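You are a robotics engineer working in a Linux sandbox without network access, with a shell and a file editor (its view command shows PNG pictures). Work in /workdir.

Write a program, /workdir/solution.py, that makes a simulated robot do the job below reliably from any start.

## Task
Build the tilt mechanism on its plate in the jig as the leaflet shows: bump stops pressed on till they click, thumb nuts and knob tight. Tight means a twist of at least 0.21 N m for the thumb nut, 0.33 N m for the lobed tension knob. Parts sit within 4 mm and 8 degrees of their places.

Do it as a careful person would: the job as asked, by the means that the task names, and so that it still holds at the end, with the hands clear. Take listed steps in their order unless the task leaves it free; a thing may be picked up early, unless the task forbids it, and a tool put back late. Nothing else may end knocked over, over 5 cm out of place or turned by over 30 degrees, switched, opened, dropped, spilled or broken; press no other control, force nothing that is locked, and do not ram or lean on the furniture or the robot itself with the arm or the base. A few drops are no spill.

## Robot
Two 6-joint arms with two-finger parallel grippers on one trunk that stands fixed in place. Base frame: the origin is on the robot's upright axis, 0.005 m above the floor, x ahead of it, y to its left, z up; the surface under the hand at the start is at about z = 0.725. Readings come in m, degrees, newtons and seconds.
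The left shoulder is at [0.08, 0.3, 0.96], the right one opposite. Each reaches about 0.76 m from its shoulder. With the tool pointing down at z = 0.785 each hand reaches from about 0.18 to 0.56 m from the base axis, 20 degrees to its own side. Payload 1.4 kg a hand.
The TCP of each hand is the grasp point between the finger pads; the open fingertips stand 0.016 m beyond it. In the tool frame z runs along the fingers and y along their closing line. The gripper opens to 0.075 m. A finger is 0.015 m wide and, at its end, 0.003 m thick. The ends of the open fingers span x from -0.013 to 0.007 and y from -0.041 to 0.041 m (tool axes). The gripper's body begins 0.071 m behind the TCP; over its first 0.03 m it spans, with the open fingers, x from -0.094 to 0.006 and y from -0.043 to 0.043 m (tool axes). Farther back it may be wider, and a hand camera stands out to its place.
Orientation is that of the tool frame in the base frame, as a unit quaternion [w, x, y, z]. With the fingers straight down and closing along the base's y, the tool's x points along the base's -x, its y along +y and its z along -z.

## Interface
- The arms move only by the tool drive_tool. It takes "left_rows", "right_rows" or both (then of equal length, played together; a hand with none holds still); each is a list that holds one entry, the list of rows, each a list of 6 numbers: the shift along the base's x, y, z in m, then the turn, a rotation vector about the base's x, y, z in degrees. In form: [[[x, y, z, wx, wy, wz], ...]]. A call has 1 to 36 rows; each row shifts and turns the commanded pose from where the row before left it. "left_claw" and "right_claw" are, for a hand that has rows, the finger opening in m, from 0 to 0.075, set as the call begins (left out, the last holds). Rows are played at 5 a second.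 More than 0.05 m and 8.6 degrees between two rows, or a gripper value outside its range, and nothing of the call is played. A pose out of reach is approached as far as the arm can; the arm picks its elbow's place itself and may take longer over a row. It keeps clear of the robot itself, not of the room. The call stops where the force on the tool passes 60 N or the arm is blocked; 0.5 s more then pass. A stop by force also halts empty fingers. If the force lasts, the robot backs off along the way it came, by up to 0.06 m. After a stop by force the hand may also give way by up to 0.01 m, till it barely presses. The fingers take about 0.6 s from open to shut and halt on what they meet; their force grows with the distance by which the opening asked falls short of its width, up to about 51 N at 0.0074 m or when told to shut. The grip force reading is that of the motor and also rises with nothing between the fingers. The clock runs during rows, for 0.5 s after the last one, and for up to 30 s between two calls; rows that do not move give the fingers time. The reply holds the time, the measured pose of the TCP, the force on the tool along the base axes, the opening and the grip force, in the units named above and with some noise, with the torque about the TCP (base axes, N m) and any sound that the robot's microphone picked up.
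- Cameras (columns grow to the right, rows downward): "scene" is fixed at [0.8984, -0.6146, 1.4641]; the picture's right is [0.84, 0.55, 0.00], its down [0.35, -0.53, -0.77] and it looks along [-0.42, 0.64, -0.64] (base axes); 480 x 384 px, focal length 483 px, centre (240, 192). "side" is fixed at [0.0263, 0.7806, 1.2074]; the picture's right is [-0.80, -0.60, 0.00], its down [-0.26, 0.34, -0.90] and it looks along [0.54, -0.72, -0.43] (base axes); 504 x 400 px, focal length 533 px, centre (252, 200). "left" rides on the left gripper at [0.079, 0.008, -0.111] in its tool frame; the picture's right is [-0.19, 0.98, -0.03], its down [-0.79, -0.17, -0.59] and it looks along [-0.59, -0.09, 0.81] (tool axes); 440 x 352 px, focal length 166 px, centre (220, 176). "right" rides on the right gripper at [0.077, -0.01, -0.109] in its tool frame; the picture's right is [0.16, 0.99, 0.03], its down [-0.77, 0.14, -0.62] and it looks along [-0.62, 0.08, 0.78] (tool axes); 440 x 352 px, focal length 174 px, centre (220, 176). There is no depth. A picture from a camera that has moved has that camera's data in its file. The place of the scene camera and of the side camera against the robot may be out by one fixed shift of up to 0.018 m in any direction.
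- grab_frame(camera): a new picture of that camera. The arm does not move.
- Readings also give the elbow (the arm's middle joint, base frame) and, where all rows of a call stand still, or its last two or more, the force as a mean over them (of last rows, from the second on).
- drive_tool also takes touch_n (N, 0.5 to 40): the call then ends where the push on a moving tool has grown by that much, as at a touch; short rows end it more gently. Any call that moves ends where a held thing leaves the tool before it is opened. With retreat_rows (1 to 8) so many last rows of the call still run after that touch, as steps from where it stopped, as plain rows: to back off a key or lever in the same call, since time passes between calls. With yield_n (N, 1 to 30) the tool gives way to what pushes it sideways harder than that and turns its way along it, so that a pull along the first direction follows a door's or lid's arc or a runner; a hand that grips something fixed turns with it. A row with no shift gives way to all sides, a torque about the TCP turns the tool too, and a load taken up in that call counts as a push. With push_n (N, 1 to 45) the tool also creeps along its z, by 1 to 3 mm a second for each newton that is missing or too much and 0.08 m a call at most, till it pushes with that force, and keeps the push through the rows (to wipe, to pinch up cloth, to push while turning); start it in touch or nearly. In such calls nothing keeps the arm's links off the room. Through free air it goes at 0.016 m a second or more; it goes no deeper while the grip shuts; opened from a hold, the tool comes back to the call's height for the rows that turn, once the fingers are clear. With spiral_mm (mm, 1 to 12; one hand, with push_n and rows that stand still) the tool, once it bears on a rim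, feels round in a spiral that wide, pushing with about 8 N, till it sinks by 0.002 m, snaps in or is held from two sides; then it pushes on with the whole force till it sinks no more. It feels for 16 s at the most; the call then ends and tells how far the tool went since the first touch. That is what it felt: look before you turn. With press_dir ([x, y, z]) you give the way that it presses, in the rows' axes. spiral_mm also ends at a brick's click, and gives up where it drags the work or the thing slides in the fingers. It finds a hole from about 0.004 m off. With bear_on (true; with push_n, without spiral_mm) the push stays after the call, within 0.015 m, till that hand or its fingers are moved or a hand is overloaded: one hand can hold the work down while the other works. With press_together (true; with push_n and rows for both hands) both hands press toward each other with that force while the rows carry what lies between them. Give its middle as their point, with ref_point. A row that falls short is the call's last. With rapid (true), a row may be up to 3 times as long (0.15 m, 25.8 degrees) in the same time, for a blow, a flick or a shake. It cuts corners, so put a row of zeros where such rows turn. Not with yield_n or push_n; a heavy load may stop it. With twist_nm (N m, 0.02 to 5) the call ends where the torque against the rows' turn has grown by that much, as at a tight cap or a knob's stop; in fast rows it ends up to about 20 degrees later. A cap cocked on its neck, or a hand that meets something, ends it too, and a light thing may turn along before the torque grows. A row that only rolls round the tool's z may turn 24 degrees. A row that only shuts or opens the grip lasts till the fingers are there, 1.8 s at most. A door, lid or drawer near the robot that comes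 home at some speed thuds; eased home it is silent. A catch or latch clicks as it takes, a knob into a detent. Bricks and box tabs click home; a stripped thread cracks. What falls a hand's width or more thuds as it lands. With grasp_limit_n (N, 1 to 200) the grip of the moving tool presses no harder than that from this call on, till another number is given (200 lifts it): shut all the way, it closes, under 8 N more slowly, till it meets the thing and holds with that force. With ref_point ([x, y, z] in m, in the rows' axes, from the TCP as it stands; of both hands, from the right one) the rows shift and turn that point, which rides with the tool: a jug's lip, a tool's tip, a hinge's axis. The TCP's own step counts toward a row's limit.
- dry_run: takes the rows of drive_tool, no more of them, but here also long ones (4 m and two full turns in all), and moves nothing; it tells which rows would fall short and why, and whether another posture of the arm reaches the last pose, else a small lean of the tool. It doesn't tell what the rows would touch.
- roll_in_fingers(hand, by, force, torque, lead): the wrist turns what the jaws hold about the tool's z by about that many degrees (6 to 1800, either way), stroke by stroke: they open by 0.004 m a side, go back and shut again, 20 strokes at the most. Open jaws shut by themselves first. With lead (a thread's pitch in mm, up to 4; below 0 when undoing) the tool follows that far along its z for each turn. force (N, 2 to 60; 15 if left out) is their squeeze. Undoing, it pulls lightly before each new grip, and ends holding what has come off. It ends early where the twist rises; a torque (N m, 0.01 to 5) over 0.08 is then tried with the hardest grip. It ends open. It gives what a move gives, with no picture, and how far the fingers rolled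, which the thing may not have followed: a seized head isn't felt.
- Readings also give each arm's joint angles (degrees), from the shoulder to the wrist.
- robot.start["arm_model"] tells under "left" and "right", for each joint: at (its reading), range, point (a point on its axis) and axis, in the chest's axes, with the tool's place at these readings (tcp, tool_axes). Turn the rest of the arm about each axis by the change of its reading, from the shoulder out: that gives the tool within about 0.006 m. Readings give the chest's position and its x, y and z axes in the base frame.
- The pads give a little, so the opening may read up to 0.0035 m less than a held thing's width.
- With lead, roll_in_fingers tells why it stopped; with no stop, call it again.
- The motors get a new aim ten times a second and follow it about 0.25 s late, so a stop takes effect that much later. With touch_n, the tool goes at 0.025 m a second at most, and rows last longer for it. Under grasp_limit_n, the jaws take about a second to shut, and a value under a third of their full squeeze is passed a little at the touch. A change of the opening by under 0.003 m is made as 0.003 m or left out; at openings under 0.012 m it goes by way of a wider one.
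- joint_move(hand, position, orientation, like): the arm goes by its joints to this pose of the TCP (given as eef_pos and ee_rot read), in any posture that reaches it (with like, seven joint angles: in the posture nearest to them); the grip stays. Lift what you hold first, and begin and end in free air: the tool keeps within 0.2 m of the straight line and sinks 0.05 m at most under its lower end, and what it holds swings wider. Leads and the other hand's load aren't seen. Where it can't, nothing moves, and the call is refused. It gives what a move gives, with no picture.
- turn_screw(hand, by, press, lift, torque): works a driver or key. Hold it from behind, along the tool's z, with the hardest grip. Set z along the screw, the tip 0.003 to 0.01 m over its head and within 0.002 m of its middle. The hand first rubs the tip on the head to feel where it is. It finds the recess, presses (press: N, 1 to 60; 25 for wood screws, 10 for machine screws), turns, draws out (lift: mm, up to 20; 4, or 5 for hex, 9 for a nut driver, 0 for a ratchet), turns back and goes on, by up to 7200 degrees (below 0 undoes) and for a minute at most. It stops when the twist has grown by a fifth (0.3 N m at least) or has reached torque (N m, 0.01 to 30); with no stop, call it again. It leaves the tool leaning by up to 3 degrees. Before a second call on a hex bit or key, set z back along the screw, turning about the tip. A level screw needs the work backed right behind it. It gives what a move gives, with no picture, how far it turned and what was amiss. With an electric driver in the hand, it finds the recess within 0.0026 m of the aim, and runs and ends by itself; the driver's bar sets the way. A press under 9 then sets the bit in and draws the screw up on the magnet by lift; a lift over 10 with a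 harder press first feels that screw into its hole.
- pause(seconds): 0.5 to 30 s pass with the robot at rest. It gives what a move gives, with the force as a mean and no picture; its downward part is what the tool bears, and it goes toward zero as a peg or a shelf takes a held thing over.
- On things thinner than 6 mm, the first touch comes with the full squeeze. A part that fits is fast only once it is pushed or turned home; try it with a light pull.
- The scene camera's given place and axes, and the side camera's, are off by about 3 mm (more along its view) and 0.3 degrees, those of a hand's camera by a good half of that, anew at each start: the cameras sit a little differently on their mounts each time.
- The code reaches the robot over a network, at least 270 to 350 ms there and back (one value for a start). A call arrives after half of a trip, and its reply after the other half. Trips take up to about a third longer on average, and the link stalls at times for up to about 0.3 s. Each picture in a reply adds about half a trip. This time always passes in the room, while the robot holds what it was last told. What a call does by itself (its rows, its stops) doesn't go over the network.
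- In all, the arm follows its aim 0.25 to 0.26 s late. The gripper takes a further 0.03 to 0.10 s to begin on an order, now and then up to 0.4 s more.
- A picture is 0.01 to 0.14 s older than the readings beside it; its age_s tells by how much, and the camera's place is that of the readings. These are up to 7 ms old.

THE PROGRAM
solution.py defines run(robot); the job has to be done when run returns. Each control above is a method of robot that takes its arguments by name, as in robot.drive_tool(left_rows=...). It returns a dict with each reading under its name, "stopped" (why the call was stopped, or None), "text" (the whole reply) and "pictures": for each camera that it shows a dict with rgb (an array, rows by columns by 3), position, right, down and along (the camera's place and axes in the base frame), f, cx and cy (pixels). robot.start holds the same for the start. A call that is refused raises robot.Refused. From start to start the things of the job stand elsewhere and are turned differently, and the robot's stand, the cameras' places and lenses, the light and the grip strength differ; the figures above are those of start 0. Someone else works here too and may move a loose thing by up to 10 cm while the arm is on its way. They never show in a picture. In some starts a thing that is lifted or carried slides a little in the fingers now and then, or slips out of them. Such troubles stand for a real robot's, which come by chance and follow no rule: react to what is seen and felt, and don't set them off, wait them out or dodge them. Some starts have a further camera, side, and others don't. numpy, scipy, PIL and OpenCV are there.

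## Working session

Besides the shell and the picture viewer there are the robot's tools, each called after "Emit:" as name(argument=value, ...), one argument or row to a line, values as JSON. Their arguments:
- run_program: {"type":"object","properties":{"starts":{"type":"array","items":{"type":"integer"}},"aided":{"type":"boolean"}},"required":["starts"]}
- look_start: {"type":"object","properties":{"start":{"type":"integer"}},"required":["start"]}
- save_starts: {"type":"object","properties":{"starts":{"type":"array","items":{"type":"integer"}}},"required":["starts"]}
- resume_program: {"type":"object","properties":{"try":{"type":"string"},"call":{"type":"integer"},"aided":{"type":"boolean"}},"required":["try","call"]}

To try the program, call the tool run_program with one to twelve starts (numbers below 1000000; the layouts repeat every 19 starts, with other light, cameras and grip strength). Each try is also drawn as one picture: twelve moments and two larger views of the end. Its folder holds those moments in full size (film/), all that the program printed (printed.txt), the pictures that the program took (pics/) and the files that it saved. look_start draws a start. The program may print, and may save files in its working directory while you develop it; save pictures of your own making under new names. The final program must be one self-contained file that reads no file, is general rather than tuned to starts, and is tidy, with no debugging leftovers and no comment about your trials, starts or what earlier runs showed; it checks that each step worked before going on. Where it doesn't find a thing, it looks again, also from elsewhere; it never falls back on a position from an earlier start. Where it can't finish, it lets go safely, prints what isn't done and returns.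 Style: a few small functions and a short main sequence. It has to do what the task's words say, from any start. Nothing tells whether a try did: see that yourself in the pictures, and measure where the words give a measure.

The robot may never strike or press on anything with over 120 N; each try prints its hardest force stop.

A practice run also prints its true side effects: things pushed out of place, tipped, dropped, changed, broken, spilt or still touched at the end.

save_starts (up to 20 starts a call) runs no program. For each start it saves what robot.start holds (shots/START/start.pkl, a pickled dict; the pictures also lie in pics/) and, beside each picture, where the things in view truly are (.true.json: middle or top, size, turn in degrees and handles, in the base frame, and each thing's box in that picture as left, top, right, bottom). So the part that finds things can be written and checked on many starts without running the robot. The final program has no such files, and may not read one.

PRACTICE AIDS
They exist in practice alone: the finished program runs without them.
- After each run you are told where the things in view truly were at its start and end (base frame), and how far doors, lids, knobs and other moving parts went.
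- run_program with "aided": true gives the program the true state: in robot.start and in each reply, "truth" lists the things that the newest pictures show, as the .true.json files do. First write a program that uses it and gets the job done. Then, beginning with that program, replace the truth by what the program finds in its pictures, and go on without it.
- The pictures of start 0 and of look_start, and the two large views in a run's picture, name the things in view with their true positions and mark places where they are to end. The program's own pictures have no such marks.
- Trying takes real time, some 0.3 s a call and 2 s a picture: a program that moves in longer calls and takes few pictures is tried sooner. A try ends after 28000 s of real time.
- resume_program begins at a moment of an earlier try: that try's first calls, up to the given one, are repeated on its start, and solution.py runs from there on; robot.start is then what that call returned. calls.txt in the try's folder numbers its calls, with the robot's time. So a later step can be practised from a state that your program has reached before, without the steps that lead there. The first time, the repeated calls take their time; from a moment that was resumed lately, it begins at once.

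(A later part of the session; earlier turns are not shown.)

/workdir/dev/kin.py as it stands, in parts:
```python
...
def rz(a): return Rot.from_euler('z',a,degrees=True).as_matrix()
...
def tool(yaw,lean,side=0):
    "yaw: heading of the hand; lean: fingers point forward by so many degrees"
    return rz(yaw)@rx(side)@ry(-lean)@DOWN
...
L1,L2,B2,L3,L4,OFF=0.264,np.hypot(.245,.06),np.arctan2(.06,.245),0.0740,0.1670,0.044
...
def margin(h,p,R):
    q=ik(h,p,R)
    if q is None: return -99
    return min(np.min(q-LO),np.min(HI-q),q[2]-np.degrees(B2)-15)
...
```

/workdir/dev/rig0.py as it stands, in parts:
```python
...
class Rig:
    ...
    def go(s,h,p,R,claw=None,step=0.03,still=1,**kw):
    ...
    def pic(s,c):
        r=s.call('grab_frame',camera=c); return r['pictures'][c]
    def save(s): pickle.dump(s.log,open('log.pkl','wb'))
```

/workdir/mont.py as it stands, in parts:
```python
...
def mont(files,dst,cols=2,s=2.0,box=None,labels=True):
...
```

```bash
cd /workdir; cat > tmp/arm.py <<'E'
import sys;sys.path.insert(0,'/workdir/dev')
from ba import *
from kin import *
from scipy.optimize import least_squares
V,B,G=pickle.load(open('tmp/ba.pkl','rb'))
def chain(h,q):
    s=1 if h=='left' else -1;q=np.radians(q)
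    Z=lambda a:np.array([[np.cos(a),-np.sin(a),0],[np.sin(a),np.cos(a),0],[0,0,1]]);Y=lambda a:np.array([[np.cos(a),0,np.sin(a)],[0,1,0],[-np.sin(a),0,np.cos(a)]]);X=lambda a:np.array([[1,0,0],[0,np.cos(a),-np.sin(a)],[0,np.sin(a),np.cos(a)]])
    p=np.array([.06,.3*s,.96]);R=Z(-s*q[0]);pts=[p];ax=[np.array([0,0,-s])]
    p=p+R@[.02,0,0];R=R@Y(q[1]);pts+=[p];ax+=[R[:,1]]
    p=p+R@[0,0,L1];R=R@Y(q[2]);pts+=[p];ax+=[R[:,1]]
    p=p+R@[-.06,0,.245];R=R@Y(q[3]);pts+=[p];ax+=[R[:,1]]
    p=p+R@[0,0,L3];R=R@X(-s*(q[4]-np.pi/2));pts+=[p];ax+=[-s*R[:,0]]
    R=R@Z(-s*q[5]);pts+=[p];ax+=[-s*R[:,2]]
    return p+R@[OFF,0,L4],R,np.array(pts),np.array(ax)
def rd(v):
    h=v['name'];r=v['read'];q=r[h+'_ee_rot'];p=np.array(r[h+'_eef_pos']);R=Rot.from_quat([*q[1:],q[0]]).as_matrix()
    return p,R,np.delete(r[h+'_joint angles'],2)
if __name__=='__main__':
  for st in (0,3,9):
    o,Rb,s=B[st]
    for v in V:
        if v['start']!=st or not v['hand'] or v['np']<25 or v['n']<70: continue
        p,R,q=rd(v);h=v['name']
        pf,Rf,pts,ax=chain(h,q)
        ct=o+s*Rb@v['c'];Rt=v['R']@Rb.T
        dR=Rt.T@v['Rr'];pt=ct+dR@(p-v['position'])
        w=Rot.from_matrix(dR).as_rotvec(degrees=True)
        J=np.vstack([np.cross(ax,p-pts).T,ax.T]);dq=np.degrees(np.linalg.solve(J,np.r_[pt-p,np.radians(w)]))
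        print(st,h[0],np.round(q).astype(int),'fk',np.round((pf-p)*1e3,1),'dp',np.round((pt-p)*1e3,1),'dw tool',np.round(R.T@w,1),'dq',np.round(dq,1))
E
python3 tmp/arm.py
```

```text
0 l [-20  30  80  70  90   0] fk [ 0.3  0.5 -0.5] dp [-15.1  -4.7   6. ] dw tool [-0.5  2.5 -2.4] dq [-0.2 -1.3  1.1  2.8  0.5  2.3]
0 l [-16  52  43  79  90   0] fk [-0.1  0.6 -0.7] dp [-15.9   2.6   0.5] dw tool [ 0.1  4.3 -2.7] dq [-1.1  1.6 -2.8  5.5 -0.2  1.6]
0 l [15 58 36 72 90  0] fk [ 0.4  0.1 -1. ] dp [-21.8   5.5  -0.7] dw tool [-0.7  3.5 -2.7] dq [ 0.  -4.3  8.  -0.3  0.7  2.7]
0 l [24 61 36 62 90  0] fk [ 0.1  0.4 -0.7] dp [-18.3   8.3  -4.4] dw tool [-0.9  4.1 -2.8] dq [ 0.  -1.9  3.8  2.2  0.9  2.8]
0 l [ 27  58  40  66 106  44] fk [ 0.2  0.7 -0.7] dp [-13.9   6.9  -1.9] dw tool [-3.4  2.2 -1.4] dq [ 0.2  0.2 -0.6  4.4  1.   2.7]
0 l [ 23  61  35  71  78 -44] fk [ 0.2  0.2 -0.4] dp [-19.4   8.9  -1.5] dw tool [ 2.4  3.9 -3.4] dq [ 0.1 -0.3  0.4  4.4  1.   2.5]
0 l [19 65 40 60 90  0] fk [-0.2 -0.2 -1.1] dp [-18.6   5.9  -2.5] dw tool [-0.7  3.9 -2.5] dq [ 0.  -1.4  3.   2.3  0.7  2.5]
0 l [18 65 38 55 98 19] fk [-0.2  0.1 -0.9] dp [-17.1   5.7  -4.3] dw tool [-2.1  4.3 -1.9] dq [-0.   0.8 -1.6  5.6  0.6  2.5]
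0 l [31 53 42 83 90  1] fk [-0.  -0.5 -0.7] dp [-13.2   5.8   2.9] dw tool [-1.4  4.4 -2.5] dq [ 0.5  2.  -3.7  6.2  1.4  3. ]
0 r [ 3 51 44 83 90  0] fk [-0.2  0.1 -1.2] dp [-14.6  -9.    1.6] dw tool [ 2.5 -1.1  1.4] dq [-0.2 -8.4 14.7 -7.5  2.5  1.2]
0 r [29 58 38 58 90  0] fk [ 0.5 -0.  -0.3] dp [-10.2  -5.8   2.2] dw tool [2.7 0.3 1.7] dq [ 0.7 -5.3  9.4 -3.8  3.   2.3]
0 r [36 66 31 46 90  0] fk [ 0.4  0.6 -0.4] dp [-10.4  -3.1   0.3] dw tool [2.6 0.5 1.6] dq [ 1.  -6.1 11.6 -5.1  3.2  2.4]
0 r [ 31  62  38  49  59 -42] fk [-0.4  1.  -0.5] dp [-11.   -3.1  -2.5] dw tool [1.7 2.2 1.8] dq [ 1.  -5.1  9.7 -4.5  3.2  2.5]
0 r [ 42  62  38  50 121  42] fk [ 0.5 -0.1 -0.1] dp [-10.5  -2.6   2.9] dw tool [ 1.9 -1.7  1.5] dq [ 1.2 -4.5  8.4 -3.3  3.2  2.7]
0 r [30 62 44 48 90  0] fk [ 0.3 -0.1 -0.2] dp [-11.2  -4.3   0.5] dw tool [2.7 0.  1.5] dq [ 0.9 -5.   9.6 -4.5  3.1  2.3]
0 r [44 55 38 65 90  0] fk [-0.2  0.3 -0.6] dp [-13.4  -4.    2.8] dw tool [2.8 0.2 1.4] dq [ 1.5 -5.7 10.  -4.1  3.3  2.8]
3 l [-10  51  45  80  90   0] fk [ 0.4  0.  -0.3] dp [-10.2   6.9   6.1] dw tool [-0.7  0.7  2.2] dq [-0.6 -2.   2.4  0.4  0.7 -2.7]
3 l [19 59 34 71 90  0] fk [ 0.1  0.3 -0.6] dp [-10.7   1.9   4.4] dw tool [-1.1  0.9  2.5] dq [ 0.8 -3.7  5.9 -1.3  1.3 -1.8]
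3 l [28 63 33 58 90  0] fk [ 0.6 -0.4 -0.2] dp [-11.1   2.    1.8] dw tool [-1.3  0.9  2.3] dq [ 1.  -4.3  7.8 -2.6  1.7 -1.4]
3 l [ 32  59  39  62 110  44] fk [ 0.   0.1 -1. ] dp [-13.3   1.7   2.2] dw tool [-1.3 -0.5  2.6] dq [ 1.2 -3.8  6.6 -1.9  1.7 -1.3]
3 l [ 26  59  38  65  73 -44] fk [ 0.  -0.4  0. ] dp [-8.6  0.9  2.4] dw tool [-0.1  1.6  2.1] dq [ 0.8 -2.4  3.9 -0.5  1.4 -1.6]
3 l [ 22  64  41  49 100  19] fk [ 0.3  0.2 -0.3] dp [-11.9   1.6   1. ] dw tool [-1.2  0.3  2.6] dq [ 0.8 -3.6  6.7 -2.2  1.4 -1.7]
3 l [35 56 35 83 90  0] fk [ 0.3  0.3 -0.8] dp [-12.    3.4   4.7] dw tool [-1.6  0.7  2.2] dq [ 1.2 -4.6  7.6 -2.4  1.7 -1. ]
3 r [-4 17 99 64 90  0] fk [-0.4 -0.3 -0.8] dp [-21.3  -9.5   6.7] dw tool [-2.   1.   3.9] dq [-3.3 -3.8  3.6  1.2 -2.1  0.5]
3 r [-3 51 44 83 90  0] fk [ 0.1 -0.  -0.9] dp [-17.1 -12.1   6.7] dw tool [-2.   1.2  3.9] dq [-2.6 -4.5  6.7 -1.1 -2.1  1.3]
3 r [ 4 64 38 60 90  0] fk [-0.1 -0.  -1.2] dp [-17.1 -13.7   2.7] dw tool [-1.6  1.4  3.6] dq [-2.1 -6.2 11.3 -3.7 -2.2  1.6]
3 r [25 56 40 62 90  0] fk [ 0.4 -0.1 -0.9] dp [-16.2 -12.9   1.9] dw tool [-0.8  2.   3.5] dq [-1.1 -5.6  9.6 -2.  -1.2  2.5]
3 r [34 62 38 47 90  0] fk [ 0.1  1.  -1. ] dp [-15.5 -13.8  -2.7] dw tool [-0.7  2.   3.1] dq [-0.8 -6.7 12.7 -4.  -1.2  2.4]
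3 r [ 29  63  34  59  65 -44] fk [ 0.1  0.5 -0.7] dp [-15.3 -15.   -0.7] dw tool [-1.7  0.5  3.9] dq [-1.  -6.8 13.1 -4.1 -1.3  2.1]
3 r [ 37  60  40  56 114  44] fk [ 0.7 -0.2 -0.4] dp [-14.8  -9.7  -3.4] dw tool [0.7 1.9 2.6] dq [-0.3 -5.8 11.2 -3.5 -1.   3.1]
3 r [26 66 34 59 91  0] fk [ 0.4  0.3 -0.8] dp [-17.1 -11.9  -0.5] dw tool [-1.   1.6  3.3] dq [-0.9 -8.8 17.  -6.6 -1.3  2.5]
3 r [41 54 40 71 90  0] fk [ 0.5 -0.1 -0.7] dp [-18.3 -11.9   1.5] dw tool [-0.7  1.9  3.4] dq [-0.2 -6.3 11.3 -3.  -0.8  3.2]
9 l [ 1 25 87 68 90  0] fk [ 0.1 -0.  -0.8] dp [-13.9   4.2   3.8] dw tool [ 2.5 -2.3 -2.3] dq [-2.  -5.5  6.7 -3.5 -2.5  0.4]
9 l [ 1 52 43 83 90  0] fk [ 0.1 -0.4 -1. ] dp [-12.1   3.9   4.1] dw tool [ 2.4 -2.1 -2.2] dq [-1.5 -8.9 15.  -8.2 -2.5  0.7]
9 l [28 59 36 62 90  0] fk [-0.  -0.6 -0.6] dp [-17.6  -3.7   1.6] dw tool [ 2.  -1.5 -1.6] dq [  0.5 -11.1  21.2 -11.5  -1.8   2.1]
9 l [35 61 40 41 90  0] fk [ 0.2 -0.9 -0.6] dp [-18.   -0.8   2. ] dw tool [ 1.7 -1.4 -1.6] dq [  0.5  -9.7  18.7 -10.5  -1.4   2. ]
9 l [ 43  63  37  50 121  42] fk [ 0.2 -0.1 -0.2] dp [-17.8  -5.5  -2.2] dw tool [ 2.4  0.1 -2.3] dq [  1.1  -9.8  19.6 -11.1  -1.3   2.5]
9 l [ 30  61  40  51  61 -42] fk [-0.  -0.9 -0.2] dp [-17.4   1.8   2.8] dw tool [ 0.6 -1.9 -1. ] dq [ 0.2 -9.2 17.7 -9.7 -1.6  1.7]
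9 l [31 68 38 48 90  0] fk [ 0.5 -0.6 -0.2] dp [-16.6  -0.7  -0.6] dw tool [ 1.8 -1.5 -1.9] dq [  0.2 -10.6  21.4 -12.2  -1.7   2.1]
9 l [ 31  69  34  44 103  19] fk [ 0.  -0.3 -0.7] dp [-17.8  -7.8  -2.2] dw tool [ 2.7 -0.7 -1.6] dq [  0.9 -11.4  23.5 -13.5  -1.8   2. ]
9 l [44 54 40 67 90  0] fk [ 0.1 -0.2 -0.7] dp [-20.   -1.9   1.1] dw tool [ 1.7 -1.3 -1.9] dq [ 1.  -9.1 16.8 -9.1 -1.3  2.8]
9 r [-14  54  38  83  90   0] fk [ 0.1 -0.1 -1. ] dp [-21.5  -2.1  -7.8] dw tool [-1.3  4.5 -4.1] dq [-0.9 -1.6  5.3  0.9 -1.4 -5.1]
9 r [16 59 33 73 90  0] fk [ 0.1 -0.  -0.9] dp [-27.6  -3.6  -9.3] dw tool [-0.1  4.6 -4.4] dq [ 0.8 -6.2 13.7 -3.   0.  -3.6]
9 r [26 59 40 58 90  0] fk [ 0.1  0.1 -0.8] dp [-22.8  -6.3 -12.4] dw tool [-0.1  4.9 -4.3] dq [ 0.8 -1.7  5.   1.7  0.3 -3.5]
9 r [ 24  60  37  69  76 -44] fk [ 0.  -0.1 -1. ] dp [-23.5  -1.6 -10.3] dw tool [-3.7  4.1 -3.3] dq [ 1.2 -1.   3.5  2.9  0.5 -3.5]
9 r [ 26  59  38  68 104  44] fk [-0.3  0.2 -0.9] dp [-25.5  -6.8  -9.9] dw tool [ 3.2  3.1 -5.5] dq [ 0.9 -2.4  6.2  1.   0.4 -3.6]
9 r [17 62 41 63 90  0] fk [ 0.1  0.5 -0.2] dp [-25.   -3.4  -8.6] dw tool [-0.   4.7 -4.5] dq [ 0.8 -2.3  6.2  0.9  0.1 -3.6]
9 r [32 52 44 81 90  0] fk [-0.1  0.5 -1. ] dp [-16.7  -7.1  -2.5] dw tool [ 0.7  5.8 -3.9] dq [ 1.   2.6 -3.4  6.7  0.8 -3. ]
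```

```bash
cd /workdir; cat > tmp/arm2.py <<'E'
import sys;sys.path.insert(0,'/workdir/tmp')
from arm import *
def grav(h,q):
    p,R,pts,ax=chain(h,q)
    com=[(pts[1]+pts[2])/2,(pts[2]+pts[3])/2,pts[4],pts[4]+R[:,2]*.07];m=[1.2,1.2,.5,.8];first=[1,2,3,5]
    return np.array([sum(np.cross(c-pts[j],[0,0,-9.81*mm])@ax[j] for c,mm,f in zip(com,m,first) if j<=f) for j in range(6)])
def fit(st,mode,show=False):
    o,Rb,s=B[st];U=[v for v in V if v['start']==st and v['hand'] and v['np']>=10 and v['n']>=50]
    prev={}
    for v in V:
        if v['start']==st and v['hand']:
            q=rd(v)[2];v['dir']=np.sign(q-prev.get(v['name'],q));prev[v['name']]=q
    pre=[]
    for v in U:
        p,R,q=rd(v);pf,Rf,_,_=chain(v['name'],q);Hh=np.linalg.inv(np.linalg.inv(v['H']*3+np.eye(6))+np.diag([.0003**2]*3+[.001**2]*3))
        pre.append((q,Rf.T@(v['position']-pf),v['Rr']@Rf,grav(v['name'],q),np.linalg.cholesky(Hh).T))
    sig=np.array([3]*6+[.3*('g' in mode)]*6+[.5*('b' in mode)]*6+[.5*('d' in mode)]*6+[1.5]*3+[.15]*3)+1e-9
    def res(x,raw=False):
        Rj=Rb@Rot.from_rotvec([0,0,x[3]*.01]).as_matrix();oj=o+x[:3]*1e-3;sj=s*(1+x[4]*.01);out=[]
        for v,(q,cp,cR,g,Lc) in zip(U,pre):
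            a=(x[5:35] if v['name']=='left' else x[35:65])*sig
            p,R,_,_=chain(v['name'],q+a[:6]+a[6:12]*g+a[12:18]*np.tanh(g/.05)+a[18:24]*v['dir'])
            c=p+R@(cp+a[24:27]*1e-3);Rc=cR@(R@Rot.from_rotvec(a[27:30],degrees=True).as_matrix()).T
            e=np.r_[Rj.T@(c-oj)/sj-v['c'],Rot.from_matrix((Rc@Rj).T@v['R']).as_rotvec()]
            out.append(np.r_[e[:3]*1e3,np.degrees(e[3:])] if raw else Lc@e)
        return np.array(out) if raw else np.r_[np.concatenate(out),x[5:]]
    r=least_squares(res,np.zeros(65),loss='soft_l1',max_nfev=12)
    x=r.x;e=res(x,True);C=np.linalg.inv(r.jac.T@r.jac)
    print(st,mode,len(U),'cost %.0f'%r.cost,'medabs',np.round(np.median(np.abs(e),0),2),'board',np.round(x[:5],2),'+-',np.round(np.sqrt(np.diag(C))[:5],2))
    if show:
        for k in (5,35): print('   ',np.round((x[k:k+30]*sig),2))
    return x
if __name__=='__main__':
  for st in (0,3,9):
    for mode in ('','g','gd','gbd'): fit(st,mode,mode=='gbd')
E
time python3 tmp/arm2.py
```

```text
0  19 cost 240 medabs [1.6  1.12 0.55 0.19 0.13 0.08] board [ 0.67  0.23  0.07  0.38 -1.53] +- [1.72 2.99 4.3  0.51 0.38]
0 g 19 cost 312 medabs [2.09 1.19 1.01 0.17 0.4  0.1 ] board [ 0.32  0.08 -0.01  0.24 -0.75] +- [1.99 3.84 4.67 0.71 0.51]
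0 gd 19 cost 148 medabs [0.88 0.82 0.69 0.06 0.14 0.07] board [ 1.38  0.82  0.22  0.35 -1.73] +- [1.5  2.34 3.59 0.47 0.26]
0 gbd 19 cost 346 medabs [2.32 0.95 0.9  0.14 0.3  0.06] board [ 0.2   0.04 -0.03  0.15 -0.43] +- [2.3  4.83 5.3  0.85 0.61]
    [-0.06 -0.71  1.05  3.1   0.69  2.64  0.    0.02  0.07  0.02  0.    0.   -0.   -0.02  0.03  0.11  0.01 -0.   -0.06  0.04 -0.08 -0.02 -0.04  0.04  0.09 -0.11 -0.16 -0.
  0.   -0.  ]
    [ 0.75 -0.44  1.    0.44  2.89  2.21 -0.   -0.03  0.06  0.    0.    0.    0.   -0.01  0.03  0.01  0.01  0.   -0.01 -0.02  0.09 -0.05 -0.04  0.04  0.23  0.06 -0.07  0.01
 -0.    0.  ]
3  22 cost 528 medabs [2.93 1.64 1.45 0.14 0.58 0.16] board [ 0.55  0.06  0.07  0.29 -1.19] +- [2.15 2.29 3.59 0.45 0.4 ]
3 g 22 cost 413 medabs [1.86 1.18 1.1  0.2  0.26 0.17] board [ 1.42  0.16  0.28  0.48 -2.35] +- [1.9  1.74 4.11 0.33 0.29]
3 gd 22 cost 250 medabs [1.25 1.35 0.44 0.18 0.19 0.08] board [ 2.23  0.54  0.55 -0.57 -2.46] +- [1.38 1.95 3.33 0.41 0.24]
3 gbd 22 cost 267 medabs [1.19 1.2  0.63 0.18 0.23 0.11] board [ 4.01  1.51  0.92 -0.75 -2.84] +- [1.56 1.7  3.96 0.4  0.25]
    [ 0.89 -1.19 -0.05 -0.36  1.21 -1.93  0.    0.07  0.19  0.12  0.01 -0.   -0.   -0.03 -0.    0.65  0.13 -0.   -0.09 -0.01 -0.01  0.03  0.17 -0.04  1.21  0.65  0.3   0.
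 -0.03 -0.01]
    [-0.62 -4.08  2.42 -0.88 -1.11  3.22 -0.    0.21  0.34  0.23 -0.   -0.   -0.   -0.11  0.07  0.19 -0.07 -0.   -0.14 -0.34 -0.38 -0.01  0.02 -0.07  2.61 -0.45 -1.57 -0.09
 -0.12  0.01]
9  21 cost 586 medabs [3.94 3.11 2.5  0.25 0.77 0.13] board [ 1.63 -0.69  0.34 -0.2  -2.42] +- [1.91 3.51 4.69 0.57 0.53]
9 g 21 cost 937 medabs [7.01 3.82 2.46 0.35 1.87 0.15] board [ 0.42 -0.07  0.05 -0.37 -0.8 ] +- [2.44 4.74 7.06 0.8  0.62]
9 gd 21 cost 994 medabs [10.79  3.82  2.35  0.36  1.74  0.14] board [ 0.24 -0.02  0.01 -0.29 -0.5 ] +- [3.52 5.96 5.97 1.16 0.67]
9 gbd 21 cost 986 medabs [10.58  3.77  2.41  0.38  1.75  0.14] board [ 0.25 -0.03  0.02 -0.29 -0.51] +- [3.39 5.77 5.83 1.11 0.65]
    [-0.16 -0.57  1.05 -0.17 -2.56  1.79 -0.   -0.01  0.05 -0.01  0.   -0.   -0.   -0.02  0.03 -0.02  0.03 -0.    0.05  0.05 -0.02  0.02 -0.05 -0.01  0.4   0.01 -0.09  0.01
 -0.01 -0.  ]
    [ 0.89 -0.26  1.92  2.85  0.31 -3.3  -0.    0.    0.11  0.02 -0.    0.    0.   -0.01  0.05  0.08 -0.01  0.   -0.07  0.02  0.03 -0.03 -0.03 -0.03  0.14 -0.07 -0.07 -0.
  0.   -0.01]
real	0m20.265s
user	0m31.020s
sys	0m0.126s
```

```bash
cd /workdir; python3 - <<'E'
s=open('tmp/arm2.py').read()
a=s.index("    r=least_squares");b=s.index("    print(st,mode")
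s=s[:a]+'''    x=np.zeros(65);act=np.where(np.r_[np.ones(5),sig,sig]>1e-8)[0]
    for it in range(12):
        r0=res(x)
        if it<4:
            J=np.zeros((len(r0),65))
            for k in act: d=np.zeros(65);d[k]=1e-3;J[:,k]=(res(x+d)-r0)/1e-3
            J[-60:,5:]=np.eye(60)
        w=1/(1+(r0/2)**2) if it>1 else np.ones(len(r0));w[-60:]=1
        A=J.T@(J*w[:,None]);x=x-np.linalg.solve(A,J.T@(w*r0))
    e=res(x,True);C=np.linalg.inv(A);r=type('r',(),dict(cost=np.log1p((res(x)/2)**2).sum()*2))
'''+s[b:]
s=s.replace("for st in (0,3,9):","for st in (0,3,9,16):").replace("('','g','gd','gbd')","('','g','gb','gd','gbd')").replace("np.round((x[k:k+30]*sig),2))","*[np.round(a,2) for a in (x[k:k+30]*sig).reshape(5,6)])")
open('tmp/arm2.py','w').write(s)
E
export OMP_NUM_THREADS=1; time python3 tmp/arm2.py
```

```text
0  19 cost 144 medabs [0.89 0.54 0.76 0.07 0.12 0.1 ] board [ 6.5   6.35  0.86  0.98 -1.3 ] +- [0.59 0.77 1.59 0.15 0.12]
0 g 19 cost 128 medabs [0.51 0.63 0.58 0.09 0.1  0.1 ] board [ 4.49  6.59  0.31  1.25 -1.38] +- [0.69 0.83 1.65 0.17 0.12]
0 gb 19 cost 123 medabs [0.66 0.58 0.59 0.09 0.16 0.09] board [ 4.47  6.79  0.59  1.29 -1.36] +- [0.68 0.84 1.78 0.17 0.12]
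0 gd 19 cost 109 medabs [0.38 0.49 0.66 0.09 0.09 0.07] board [ 4.28  7.27 -0.85  1.32 -1.51] +- [0.72 0.85 1.79 0.17 0.13]
0 gbd 19 cost 102 medabs [0.42 0.52 0.56 0.09 0.14 0.06] board [ 4.66  7.94 -1.92  1.33 -1.41] +- [0.67 0.85 1.84 0.17 0.12]
    [-1.06 -0.94  0.48  2.16  0.86  2.34] [ 0.    0.13 -0.04  0.4  -0.05  0.  ] [ 0.   -0.03  0.01  1.16  0.08  0.  ] [-0.09  0.03 -0.04  0.05 -0.01  0.05] [-0.26 -1.42 -0.46  0.24 -0.1   0.02]
    [ 1.42 -1.23  0.87 -0.16  2.97  2.15] [ 0.    0.12 -0.14  0.18  0.01  0.  ] [ 0.   -0.03  0.02  0.14  0.13  0.  ] [-0.05 -0.01 -0.03  0.   -0.    0.07] [-0.24 -0.04  1.75  0.02 -0.07  0.01]
3  22 cost 193 medabs [0.6  0.99 0.63 0.29 0.14 0.14] board [ 9.92  4.44  0.06 -0.04 -1.96] +- [0.49 0.47 0.99 0.13 0.09]
3 g 22 cost 173 medabs [0.48 1.21 0.52 0.2  0.08 0.15] board [ 6.3   5.52  6.73  0.69 -2.23] +- [0.55 0.52 1.34 0.13 0.09]
3 gb 22 cost 171 medabs [0.42 1.19 0.67 0.18 0.1  0.16] board [ 6.37  5.56  6.76  0.66 -2.2 ] +- [0.55 0.53 1.51 0.13 0.09]
3 gd 22 cost 132 medabs [0.4  0.88 0.51 0.19 0.06 0.08] board [ 7.01  3.59  2.64  0.17 -2.07] +- [0.56 0.59 1.52 0.14 0.09]
3 gbd 22 cost 129 medabs [0.33 0.87 0.54 0.18 0.06 0.08] board [ 7.04  4.04  2.7   0.26 -1.98] +- [0.55 0.58 1.55 0.13 0.09]
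    [ 0.45 -1.34 -0.14  1.07  1.49 -1.8 ] [ 0.    0.11 -0.02  0.15 -0.    0.  ] [ 0.   -0.04 -0.    0.11  0.03  0.  ] [-0.1  -0.04 -0.    0.01 -0.   -0.02] [ 0.61  1.48  0.24  0.1  -0.1  -0.03]
    [-0.63 -1.97 -0.7   1.14 -1.07  2.62] [0.   0.14 0.35 0.22 0.01 0.  ] [ 0.   -0.05 -0.02 -0.31  0.03  0.  ] [-0.1  -0.25 -0.16  0.05 -0.06 -0.01] [ 0.85 -0.59 -2.52 -0.2  -0.07  0.02]
9  21 cost 257 medabs [1.18 0.56 0.84 0.19 0.17 0.13] board [14.2  -7.62  9.2  -0.87 -1.41] +- [0.46 0.55 1.58 0.14 0.1 ]
9 g 21 cost 232 medabs [0.89 0.63 1.18 0.14 0.14 0.12] board [11.73 -9.75 15.13 -1.67 -1.52] +- [0.52 0.62 1.64 0.14 0.1 ]
9 gb 21 cost 222 medabs [0.77 0.68 0.94 0.15 0.13 0.14] board [ 10.41 -11.15  14.46  -1.81  -1.69] +- [0.53 0.68 1.73 0.14 0.09]
9 gd 21 cost 208 medabs [0.7  0.66 1.03 0.17 0.12 0.08] board [ 9.83 -9.77 12.17 -1.64 -1.55] +- [0.53 0.69 1.65 0.15 0.1 ]
9 gbd 21 cost 197 medabs [0.87 0.69 1.13 0.13 0.12 0.11] board [  9.16 -12.27  10.47  -1.96  -1.77] +- [0.57 0.76 1.69 0.16 0.1 ]
    [ 0.99 -2.21 -1.09 -0.24 -1.64  1.67] [0.   0.18 0.02 0.26 0.02 0.  ] [ 0.   -0.06 -0.03 -0.27  0.13  0.  ] [-0.11 -0.02 -0.04  0.06 -0.05 -0.03] [ 0.97 -0.74 -2.5   0.28 -0.06  0.01]
    [-0.49 -2.55 -0.83  3.25  0.57 -3.72] [0.   0.24 0.16 0.24 0.   0.  ] [ 0.   -0.07 -0.02  1.47 -0.12  0.  ] [-0.1  -0.1  -0.15 -0.26 -0.1   0.  ] [-1.55 -0.42  1.03 -0.41 -0.21  0.  ]
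16  17 cost 119 medabs [0.69 0.32 0.41 0.13 0.06 0.09] board [ 8.53  1.75  0.15  0.17 -2.04] +- [0.5  0.64 1.22 0.14 0.1 ]
16 g 17 cost 113 medabs [0.54 0.42 0.48 0.16 0.06 0.07] board [ 8.02  1.33  2.69  0.04 -1.99] +- [0.58 0.72 1.5  0.17 0.11]
16 gb 17 cost 112 medabs [0.53 0.47 0.44 0.16 0.06 0.11] board [ 8.15  0.84  2.58 -0.06 -1.96] +- [0.71 0.79 1.5  0.18 0.14]
16 gd 17 cost 90 medabs [0.44 0.31 0.36 0.17 0.05 0.05] board [ 7.89  1.3   2.02  0.08 -2.02] +- [0.6  0.76 1.52 0.17 0.11]
16 gbd 17 cost 89 medabs [0.42 0.31 0.33 0.16 0.05 0.06] board [ 8.34  0.76  1.39 -0.03 -1.95] +- [0.72 0.83 1.54 0.18 0.13]
    [-0.18 -1.44 -0.46  0.6   0.81 -0.58] [ 0.    0.14  0.03 -0.01  0.01  0.  ] [ 0.   -0.04 -0.01 -0.34 -0.01  0.  ] [-0.15 -0.11 -0.08 -0.01  0.07 -0.01] [ 1.19 -4.37 -3.22 -0.02 -0.19  0.1 ]
    [ 0.43 -1.05  1.08 -0.47  1.3  -1.56] [ 0.    0.09 -0.13  0.1  -0.    0.  ] [ 0.   -0.03  0.03  0.03 -0.04  0.  ] [-0.07 -0.01  0.01  0.04 -0.01  0.  ] [ 0.36  1.26  0.83 -0.06 -0.01 -0.03]
real	0m8.549s
user	0m8.457s
sys	0m0.068s
```

```bash
cd /workdir
sed -i 's/        print(/        s.say(/' dev/rig0.py; cat >> dev/rig0.py <<'E'
    def say(s,*a): print(*a,file=open('log.txt','a'))
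E
cat > solution.py <<'E'
import sys; sys.path.insert(0,'/workdir/dev')
from rig0 import *
def run(robot):
    g=Rig(robot); t0=time.time()
    tr={t['name']:t for t in robot.start['truth']}
    L=tr['height lever rod'];Rb=rz(L['yaw']+90);s=L['size'][1]/.1776
    o=np.array(L['centre'])-Rb@[.026,.342,.0185]*s
    def view(h,c,lean,dy=0):
        sg=1 if h=='left' else -1
        c=o+Rb@np.array(c)*1e-3
        yaw=np.degrees(np.arctan2(c[1]-0.3*sg,c[0]-0.06))+dy
        R=tool(yaw,lean);p=c-R@[.08,0,-.11]
        if margin(h,p,R)<0: g.say('skip');return
        g.go(h,p,R); g.pic(h)
    g.go('right',[0.3,-0.45,0.95],tool(-30,5))
    h='left'
    view(h,[-100,200,200],40)
    for c,lean,dy in [([-110,345,65],50,0),([-130,300,60],50,15),([-90,380,70],45,-35),([-20,345,75],50,0),([-40,270,75],45,35),([-90,170,80],50,0),([-90,130,75],55,0),([-50,130,75],50,0),([-20,110,80],50,15),([-110,90,70],55,25),([-60,140,120],40,-40),([-100,40,125],55,0),([-70,0,125],55,0),([-60,20,150],35,0)]:
        view(h,c,lean,dy)
    view(h,[-150,200,200],40)
    g.go('left',[0.3,0.45,0.95],tool(30,5))
    h='right'
    view(h,[-100,-200,200],40)
    for c,lean,dy in [([-90,-170,85],50,-10),([-80,-130,80],55,-20),([-70,-90,125],55,0),([-60,-80,150],35,0),([-130,-290,75],50,0),([-20,-290,85],45,0),([0,-230,85],45,0)]:
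        view(h,c,lean,dy)
    g.save()
E
```

```text
(no output)
```

Emit:
run_program(
  starts=[3],
  aided=true,
)

```text
start 3: the program ran to its end; ended at 68 s after 50 calls; force stops 0; side effects: none; picture: runs/006_start3/film.png
truly, at the start (base frame, m): saddle bush middle [0.481, 0.227, 0.746], turned -160.0 degrees; saddle bush middle [0.403, 0.153, 0.746], turned 166.0 degrees; pivot pin middle [0.481, 0.326, 0.753], turned 88.0 degrees; small spring middle [0.683, 0.346, 0.742], turned -148.0 degrees; height lever rod middle [0.549, 0.381, 0.753], turned -92.0 degrees; spacer sleeve middle [0.672, 0.288, 0.749], turned 96.0 degrees; spacer sleeve middle [0.553, 0.236, 0.749], turned 38.0 degrees; spacer sleeve middle [0.638, 0.173, 0.749], turned -70.0 degrees; spacer sleeve middle [0.634, 0.082, 0.749], turned -102.0 degrees; mechanism cover middle [0.508, -0.223, 0.761], turned 88.0 degrees; tension spring middle [0.67, -0.126, 0.754], turned 106.0 degrees; thrust disc middle [0.594, -0.196, 0.745], turned -92.0 degrees; bump stop middle [0.377, 0.197, 0.733], turned -169.0 degrees; bump stop middle [0.422, 0.261, 0.743], turned 134.0 degrees; thumb nut middle [0.4, 0.004, 0.741], turned 102.0 degrees; thumb nut middle [0.38, -0.127, 0.729], turned -12.0 degrees
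truly, at the end (base frame, m): saddle bush middle [0.512, 0.008, 0.746], turned -158.0 degrees; saddle bush middle [0.437, -0.069, 0.746], turned 168.0 degrees; pivot pin middle [0.508, 0.106, 0.753], turned 91.0 degrees; small spring middle [0.709, 0.134, 0.742], turned -146.0 degrees; height lever rod middle [0.573, 0.164, 0.753], turned -89.0 degrees; spacer sleeve middle [0.701, 0.076, 0.749], turned 98.0 degrees; spacer sleeve middle [0.584, 0.019, 0.749], turned 40.0 degrees; spacer sleeve middle [0.671, -0.041, 0.749], turned -67.0 degrees; spacer sleeve middle [0.67, -0.131, 0.749], turned -100.0 degrees; mechanism cover middle [0.555, -0.441, 0.761], turned 91.0 degrees; tension spring middle [0.714, -0.337, 0.754], turned 108.0 degrees; thrust disc middle [0.641, -0.41, 0.745], turned -89.0 degrees; bump stop middle [0.377, 0.197, 0.733], turned -169.0 degrees; bump stop middle [0.465, 0.048, 0.742], turned 34.0 degrees; thumb nut middle [0.44, -0.219, 0.741], turned 104.0 degrees; thumb nut middle [0.376, -0.128, 0.729], turned -16.0 degrees
```

```bash
cd /workdir; python3 - <<'E'
import sys,glob;sys.path.insert(0,'/workdir');from mont import *
fs=sorted(glob.glob('/workdir/runs/006_start3/pics/0*.png'))[4:]
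print([f[-13:-4] for f in fs])
mont([cv2.imread(fs[i])[:190][::-1,::-1] for i in (1,2,3,7,8,9,10,12,13,17,18,19)],'/workdir/tmp/a.png',3,1.5)
E
```

```text
['/004_left', '/006_left', '/008_left', '/011_left', '/013_left', '/016_left', '/019_left', '/021_left', '/023_left', '/026_left', '/028_left', '/031_left', '/033_left', '/035_left', '/038_left', '/040_left', '044_right', '047_right', '049_right', '051_right', '054_right', '056_right', '059_right', '061_right']
```

View /workdir/tmp/a.png

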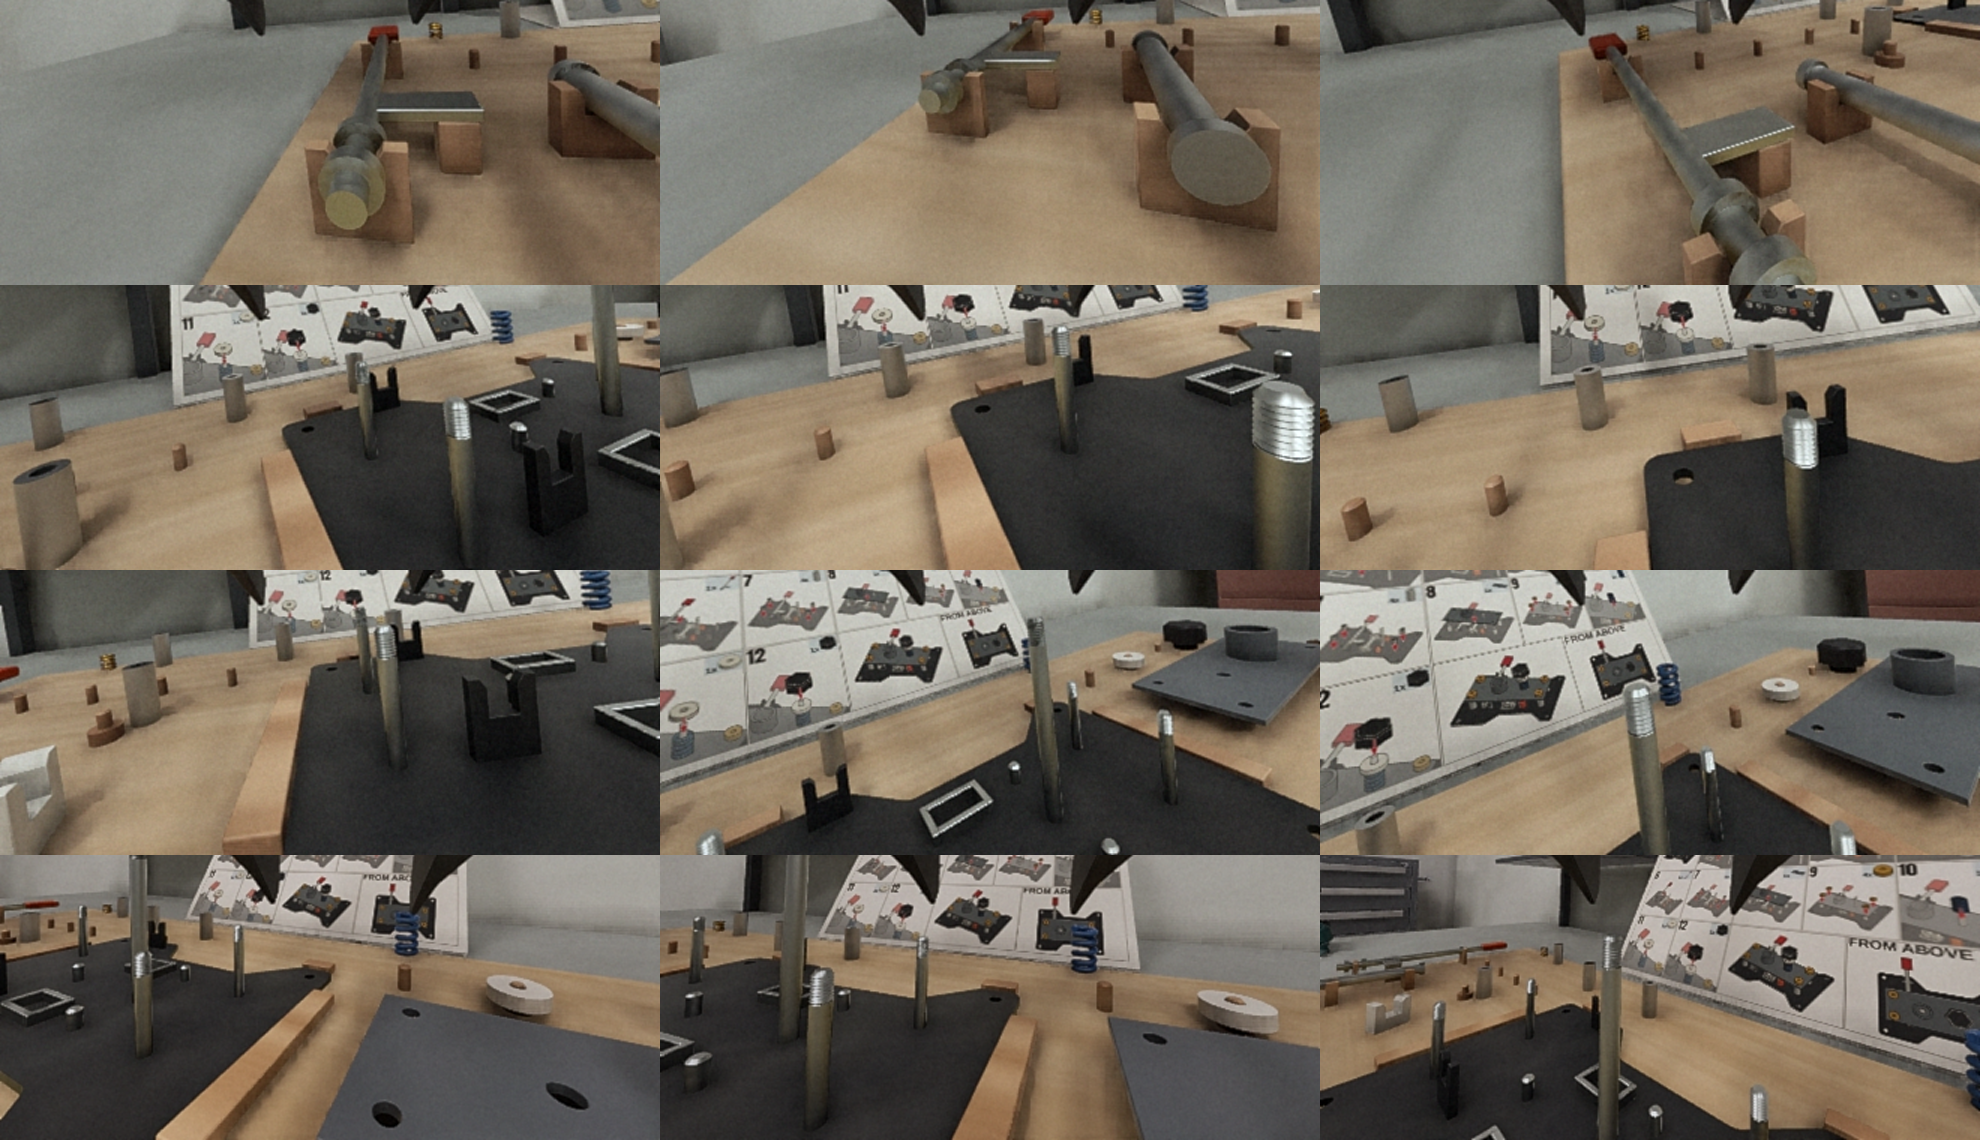

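```bash
cd /workdir; cut -c1-130 runs/006_start3/log.txt | tail -14; cut -c1-130 runs/006_start3/log.txt | head -18 | tail -7
```

```text
go left [0.526 0.064 0.821] m61 err [ 1.6 -2.   4.3] [-0.3 -0.5  0.4] F [-3.8, 2.1, 0.5] None []
go left [0.527 0.004 0.862] m72 err [ 0.6  1.9 -4.4] [-0.   0.6 -0.2] F [0.0, -1.2, -1.1] None []
go left [ 0.552 -0.041  0.862] m58 err [-1.1 -1.1  6.1] [ 0.  -0.4 -0. ] F [-2.5, 2.1, -0.2] None []
go left [ 0.56  -0.012  0.84 ] m29 err [-0.7 -0.8  0.2] [-0.1 -0.1 -0.3] F [-3.3, 1.6, 0.4] None []
go left [0.497 0.213 0.901] m64 err [ 0.  -0.8 -5.8] [0.2 0.4 0.1] F [1.5, -0.4, -0.3] None []
go left [0.3  0.45 0.95] m23 err [ 1.4 -0.7  1.6] [-0.1 -0.5  0. ] F [0.0, -0.7, -0.1] None []
go right [ 0.526 -0.114  0.901] m66 err [ 0.2 -4.2  0.9] [ 0.3 -0.2 -0.2] F [1.6, 0.7, 0.9] None []
go right [ 0.545 -0.098  0.81 ] m68 err [ 0.3 -0.4  3.4] [-0.1 -0.2  0.6] F [0.2, -0.7, 0.8] None []
go right [ 0.56  -0.071  0.817] m70 err [-1.7  1.3 -1.9] [ 0.   0.2 -0.4] F [-0.7, -0.8, 1.5] None []
go right [0.551 0.02  0.862] m63 err [ 1.4 -2.6 -0.9] [ 0.2 -0.1 -0.2] F [-1.0, -1.4, 0.1] None []
go right [0.555 0.027 0.84 ] m27 err [0.2 3.  1.2] [ 0.1 -0.1  0.3] F [-3.3, -2.7, 0.4] None []
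go right [ 0.504 -0.231  0.8  ] m46 err [15.4 29.9 19.5] [ 4.4 -4.3  3.4] F [2.2, 4.0, 2.5] None []
go right [ 0.614 -0.241  0.798] m64 err [-17.1  -7.7 -20.2] [-1.6  4.6 -0.4] F [-8.7, 3.2, 3.1] None []
go right [ 0.633 -0.166  0.798] m52 err [  0.6 -21.7   1.6] [-2.6 -0.2 -3. ] F [-2.9, -2.1, 0.8] None []
go left [0.539 0.123 0.807] m60 err [ 0.   3.1 -4.4] [0.  0.7 0.1] F [2.5, -0.7, -2.4] None []
go left [0.526 0.064 0.821] m61 err [ 1.6 -2.   4.3] [-0.3 -0.5  0.4] F [-3.8, 2.1, 0.5] None []
go left [0.527 0.004 0.862] m72 err [ 0.6  1.9 -4.4] [-0.   0.6 -0.2] F [0.0, -1.2, -1.1] None []
go left [ 0.552 -0.041  0.862] m58 err [-1.1 -1.1  6.1] [ 0.  -0.4 -0. ] F [-2.5, 2.1, -0.2] None []
go left [ 0.56  -0.012  0.84 ] m29 err [-0.7 -0.8  0.2] [-0.1 -0.1 -0.3] F [-3.3, 1.6, 0.4] None []
go left [0.497 0.213 0.901] m64 err [ 0.  -0.8 -5.8] [0.2 0.4 0.1] F [1.5, -0.4, -0.3] None []
go left [0.3  0.45 0.95] m23 err [ 1.4 -0.7  1.6] [-0.1 -0.5  0. ] F [0.0, -0.7, -0.1] None []
```

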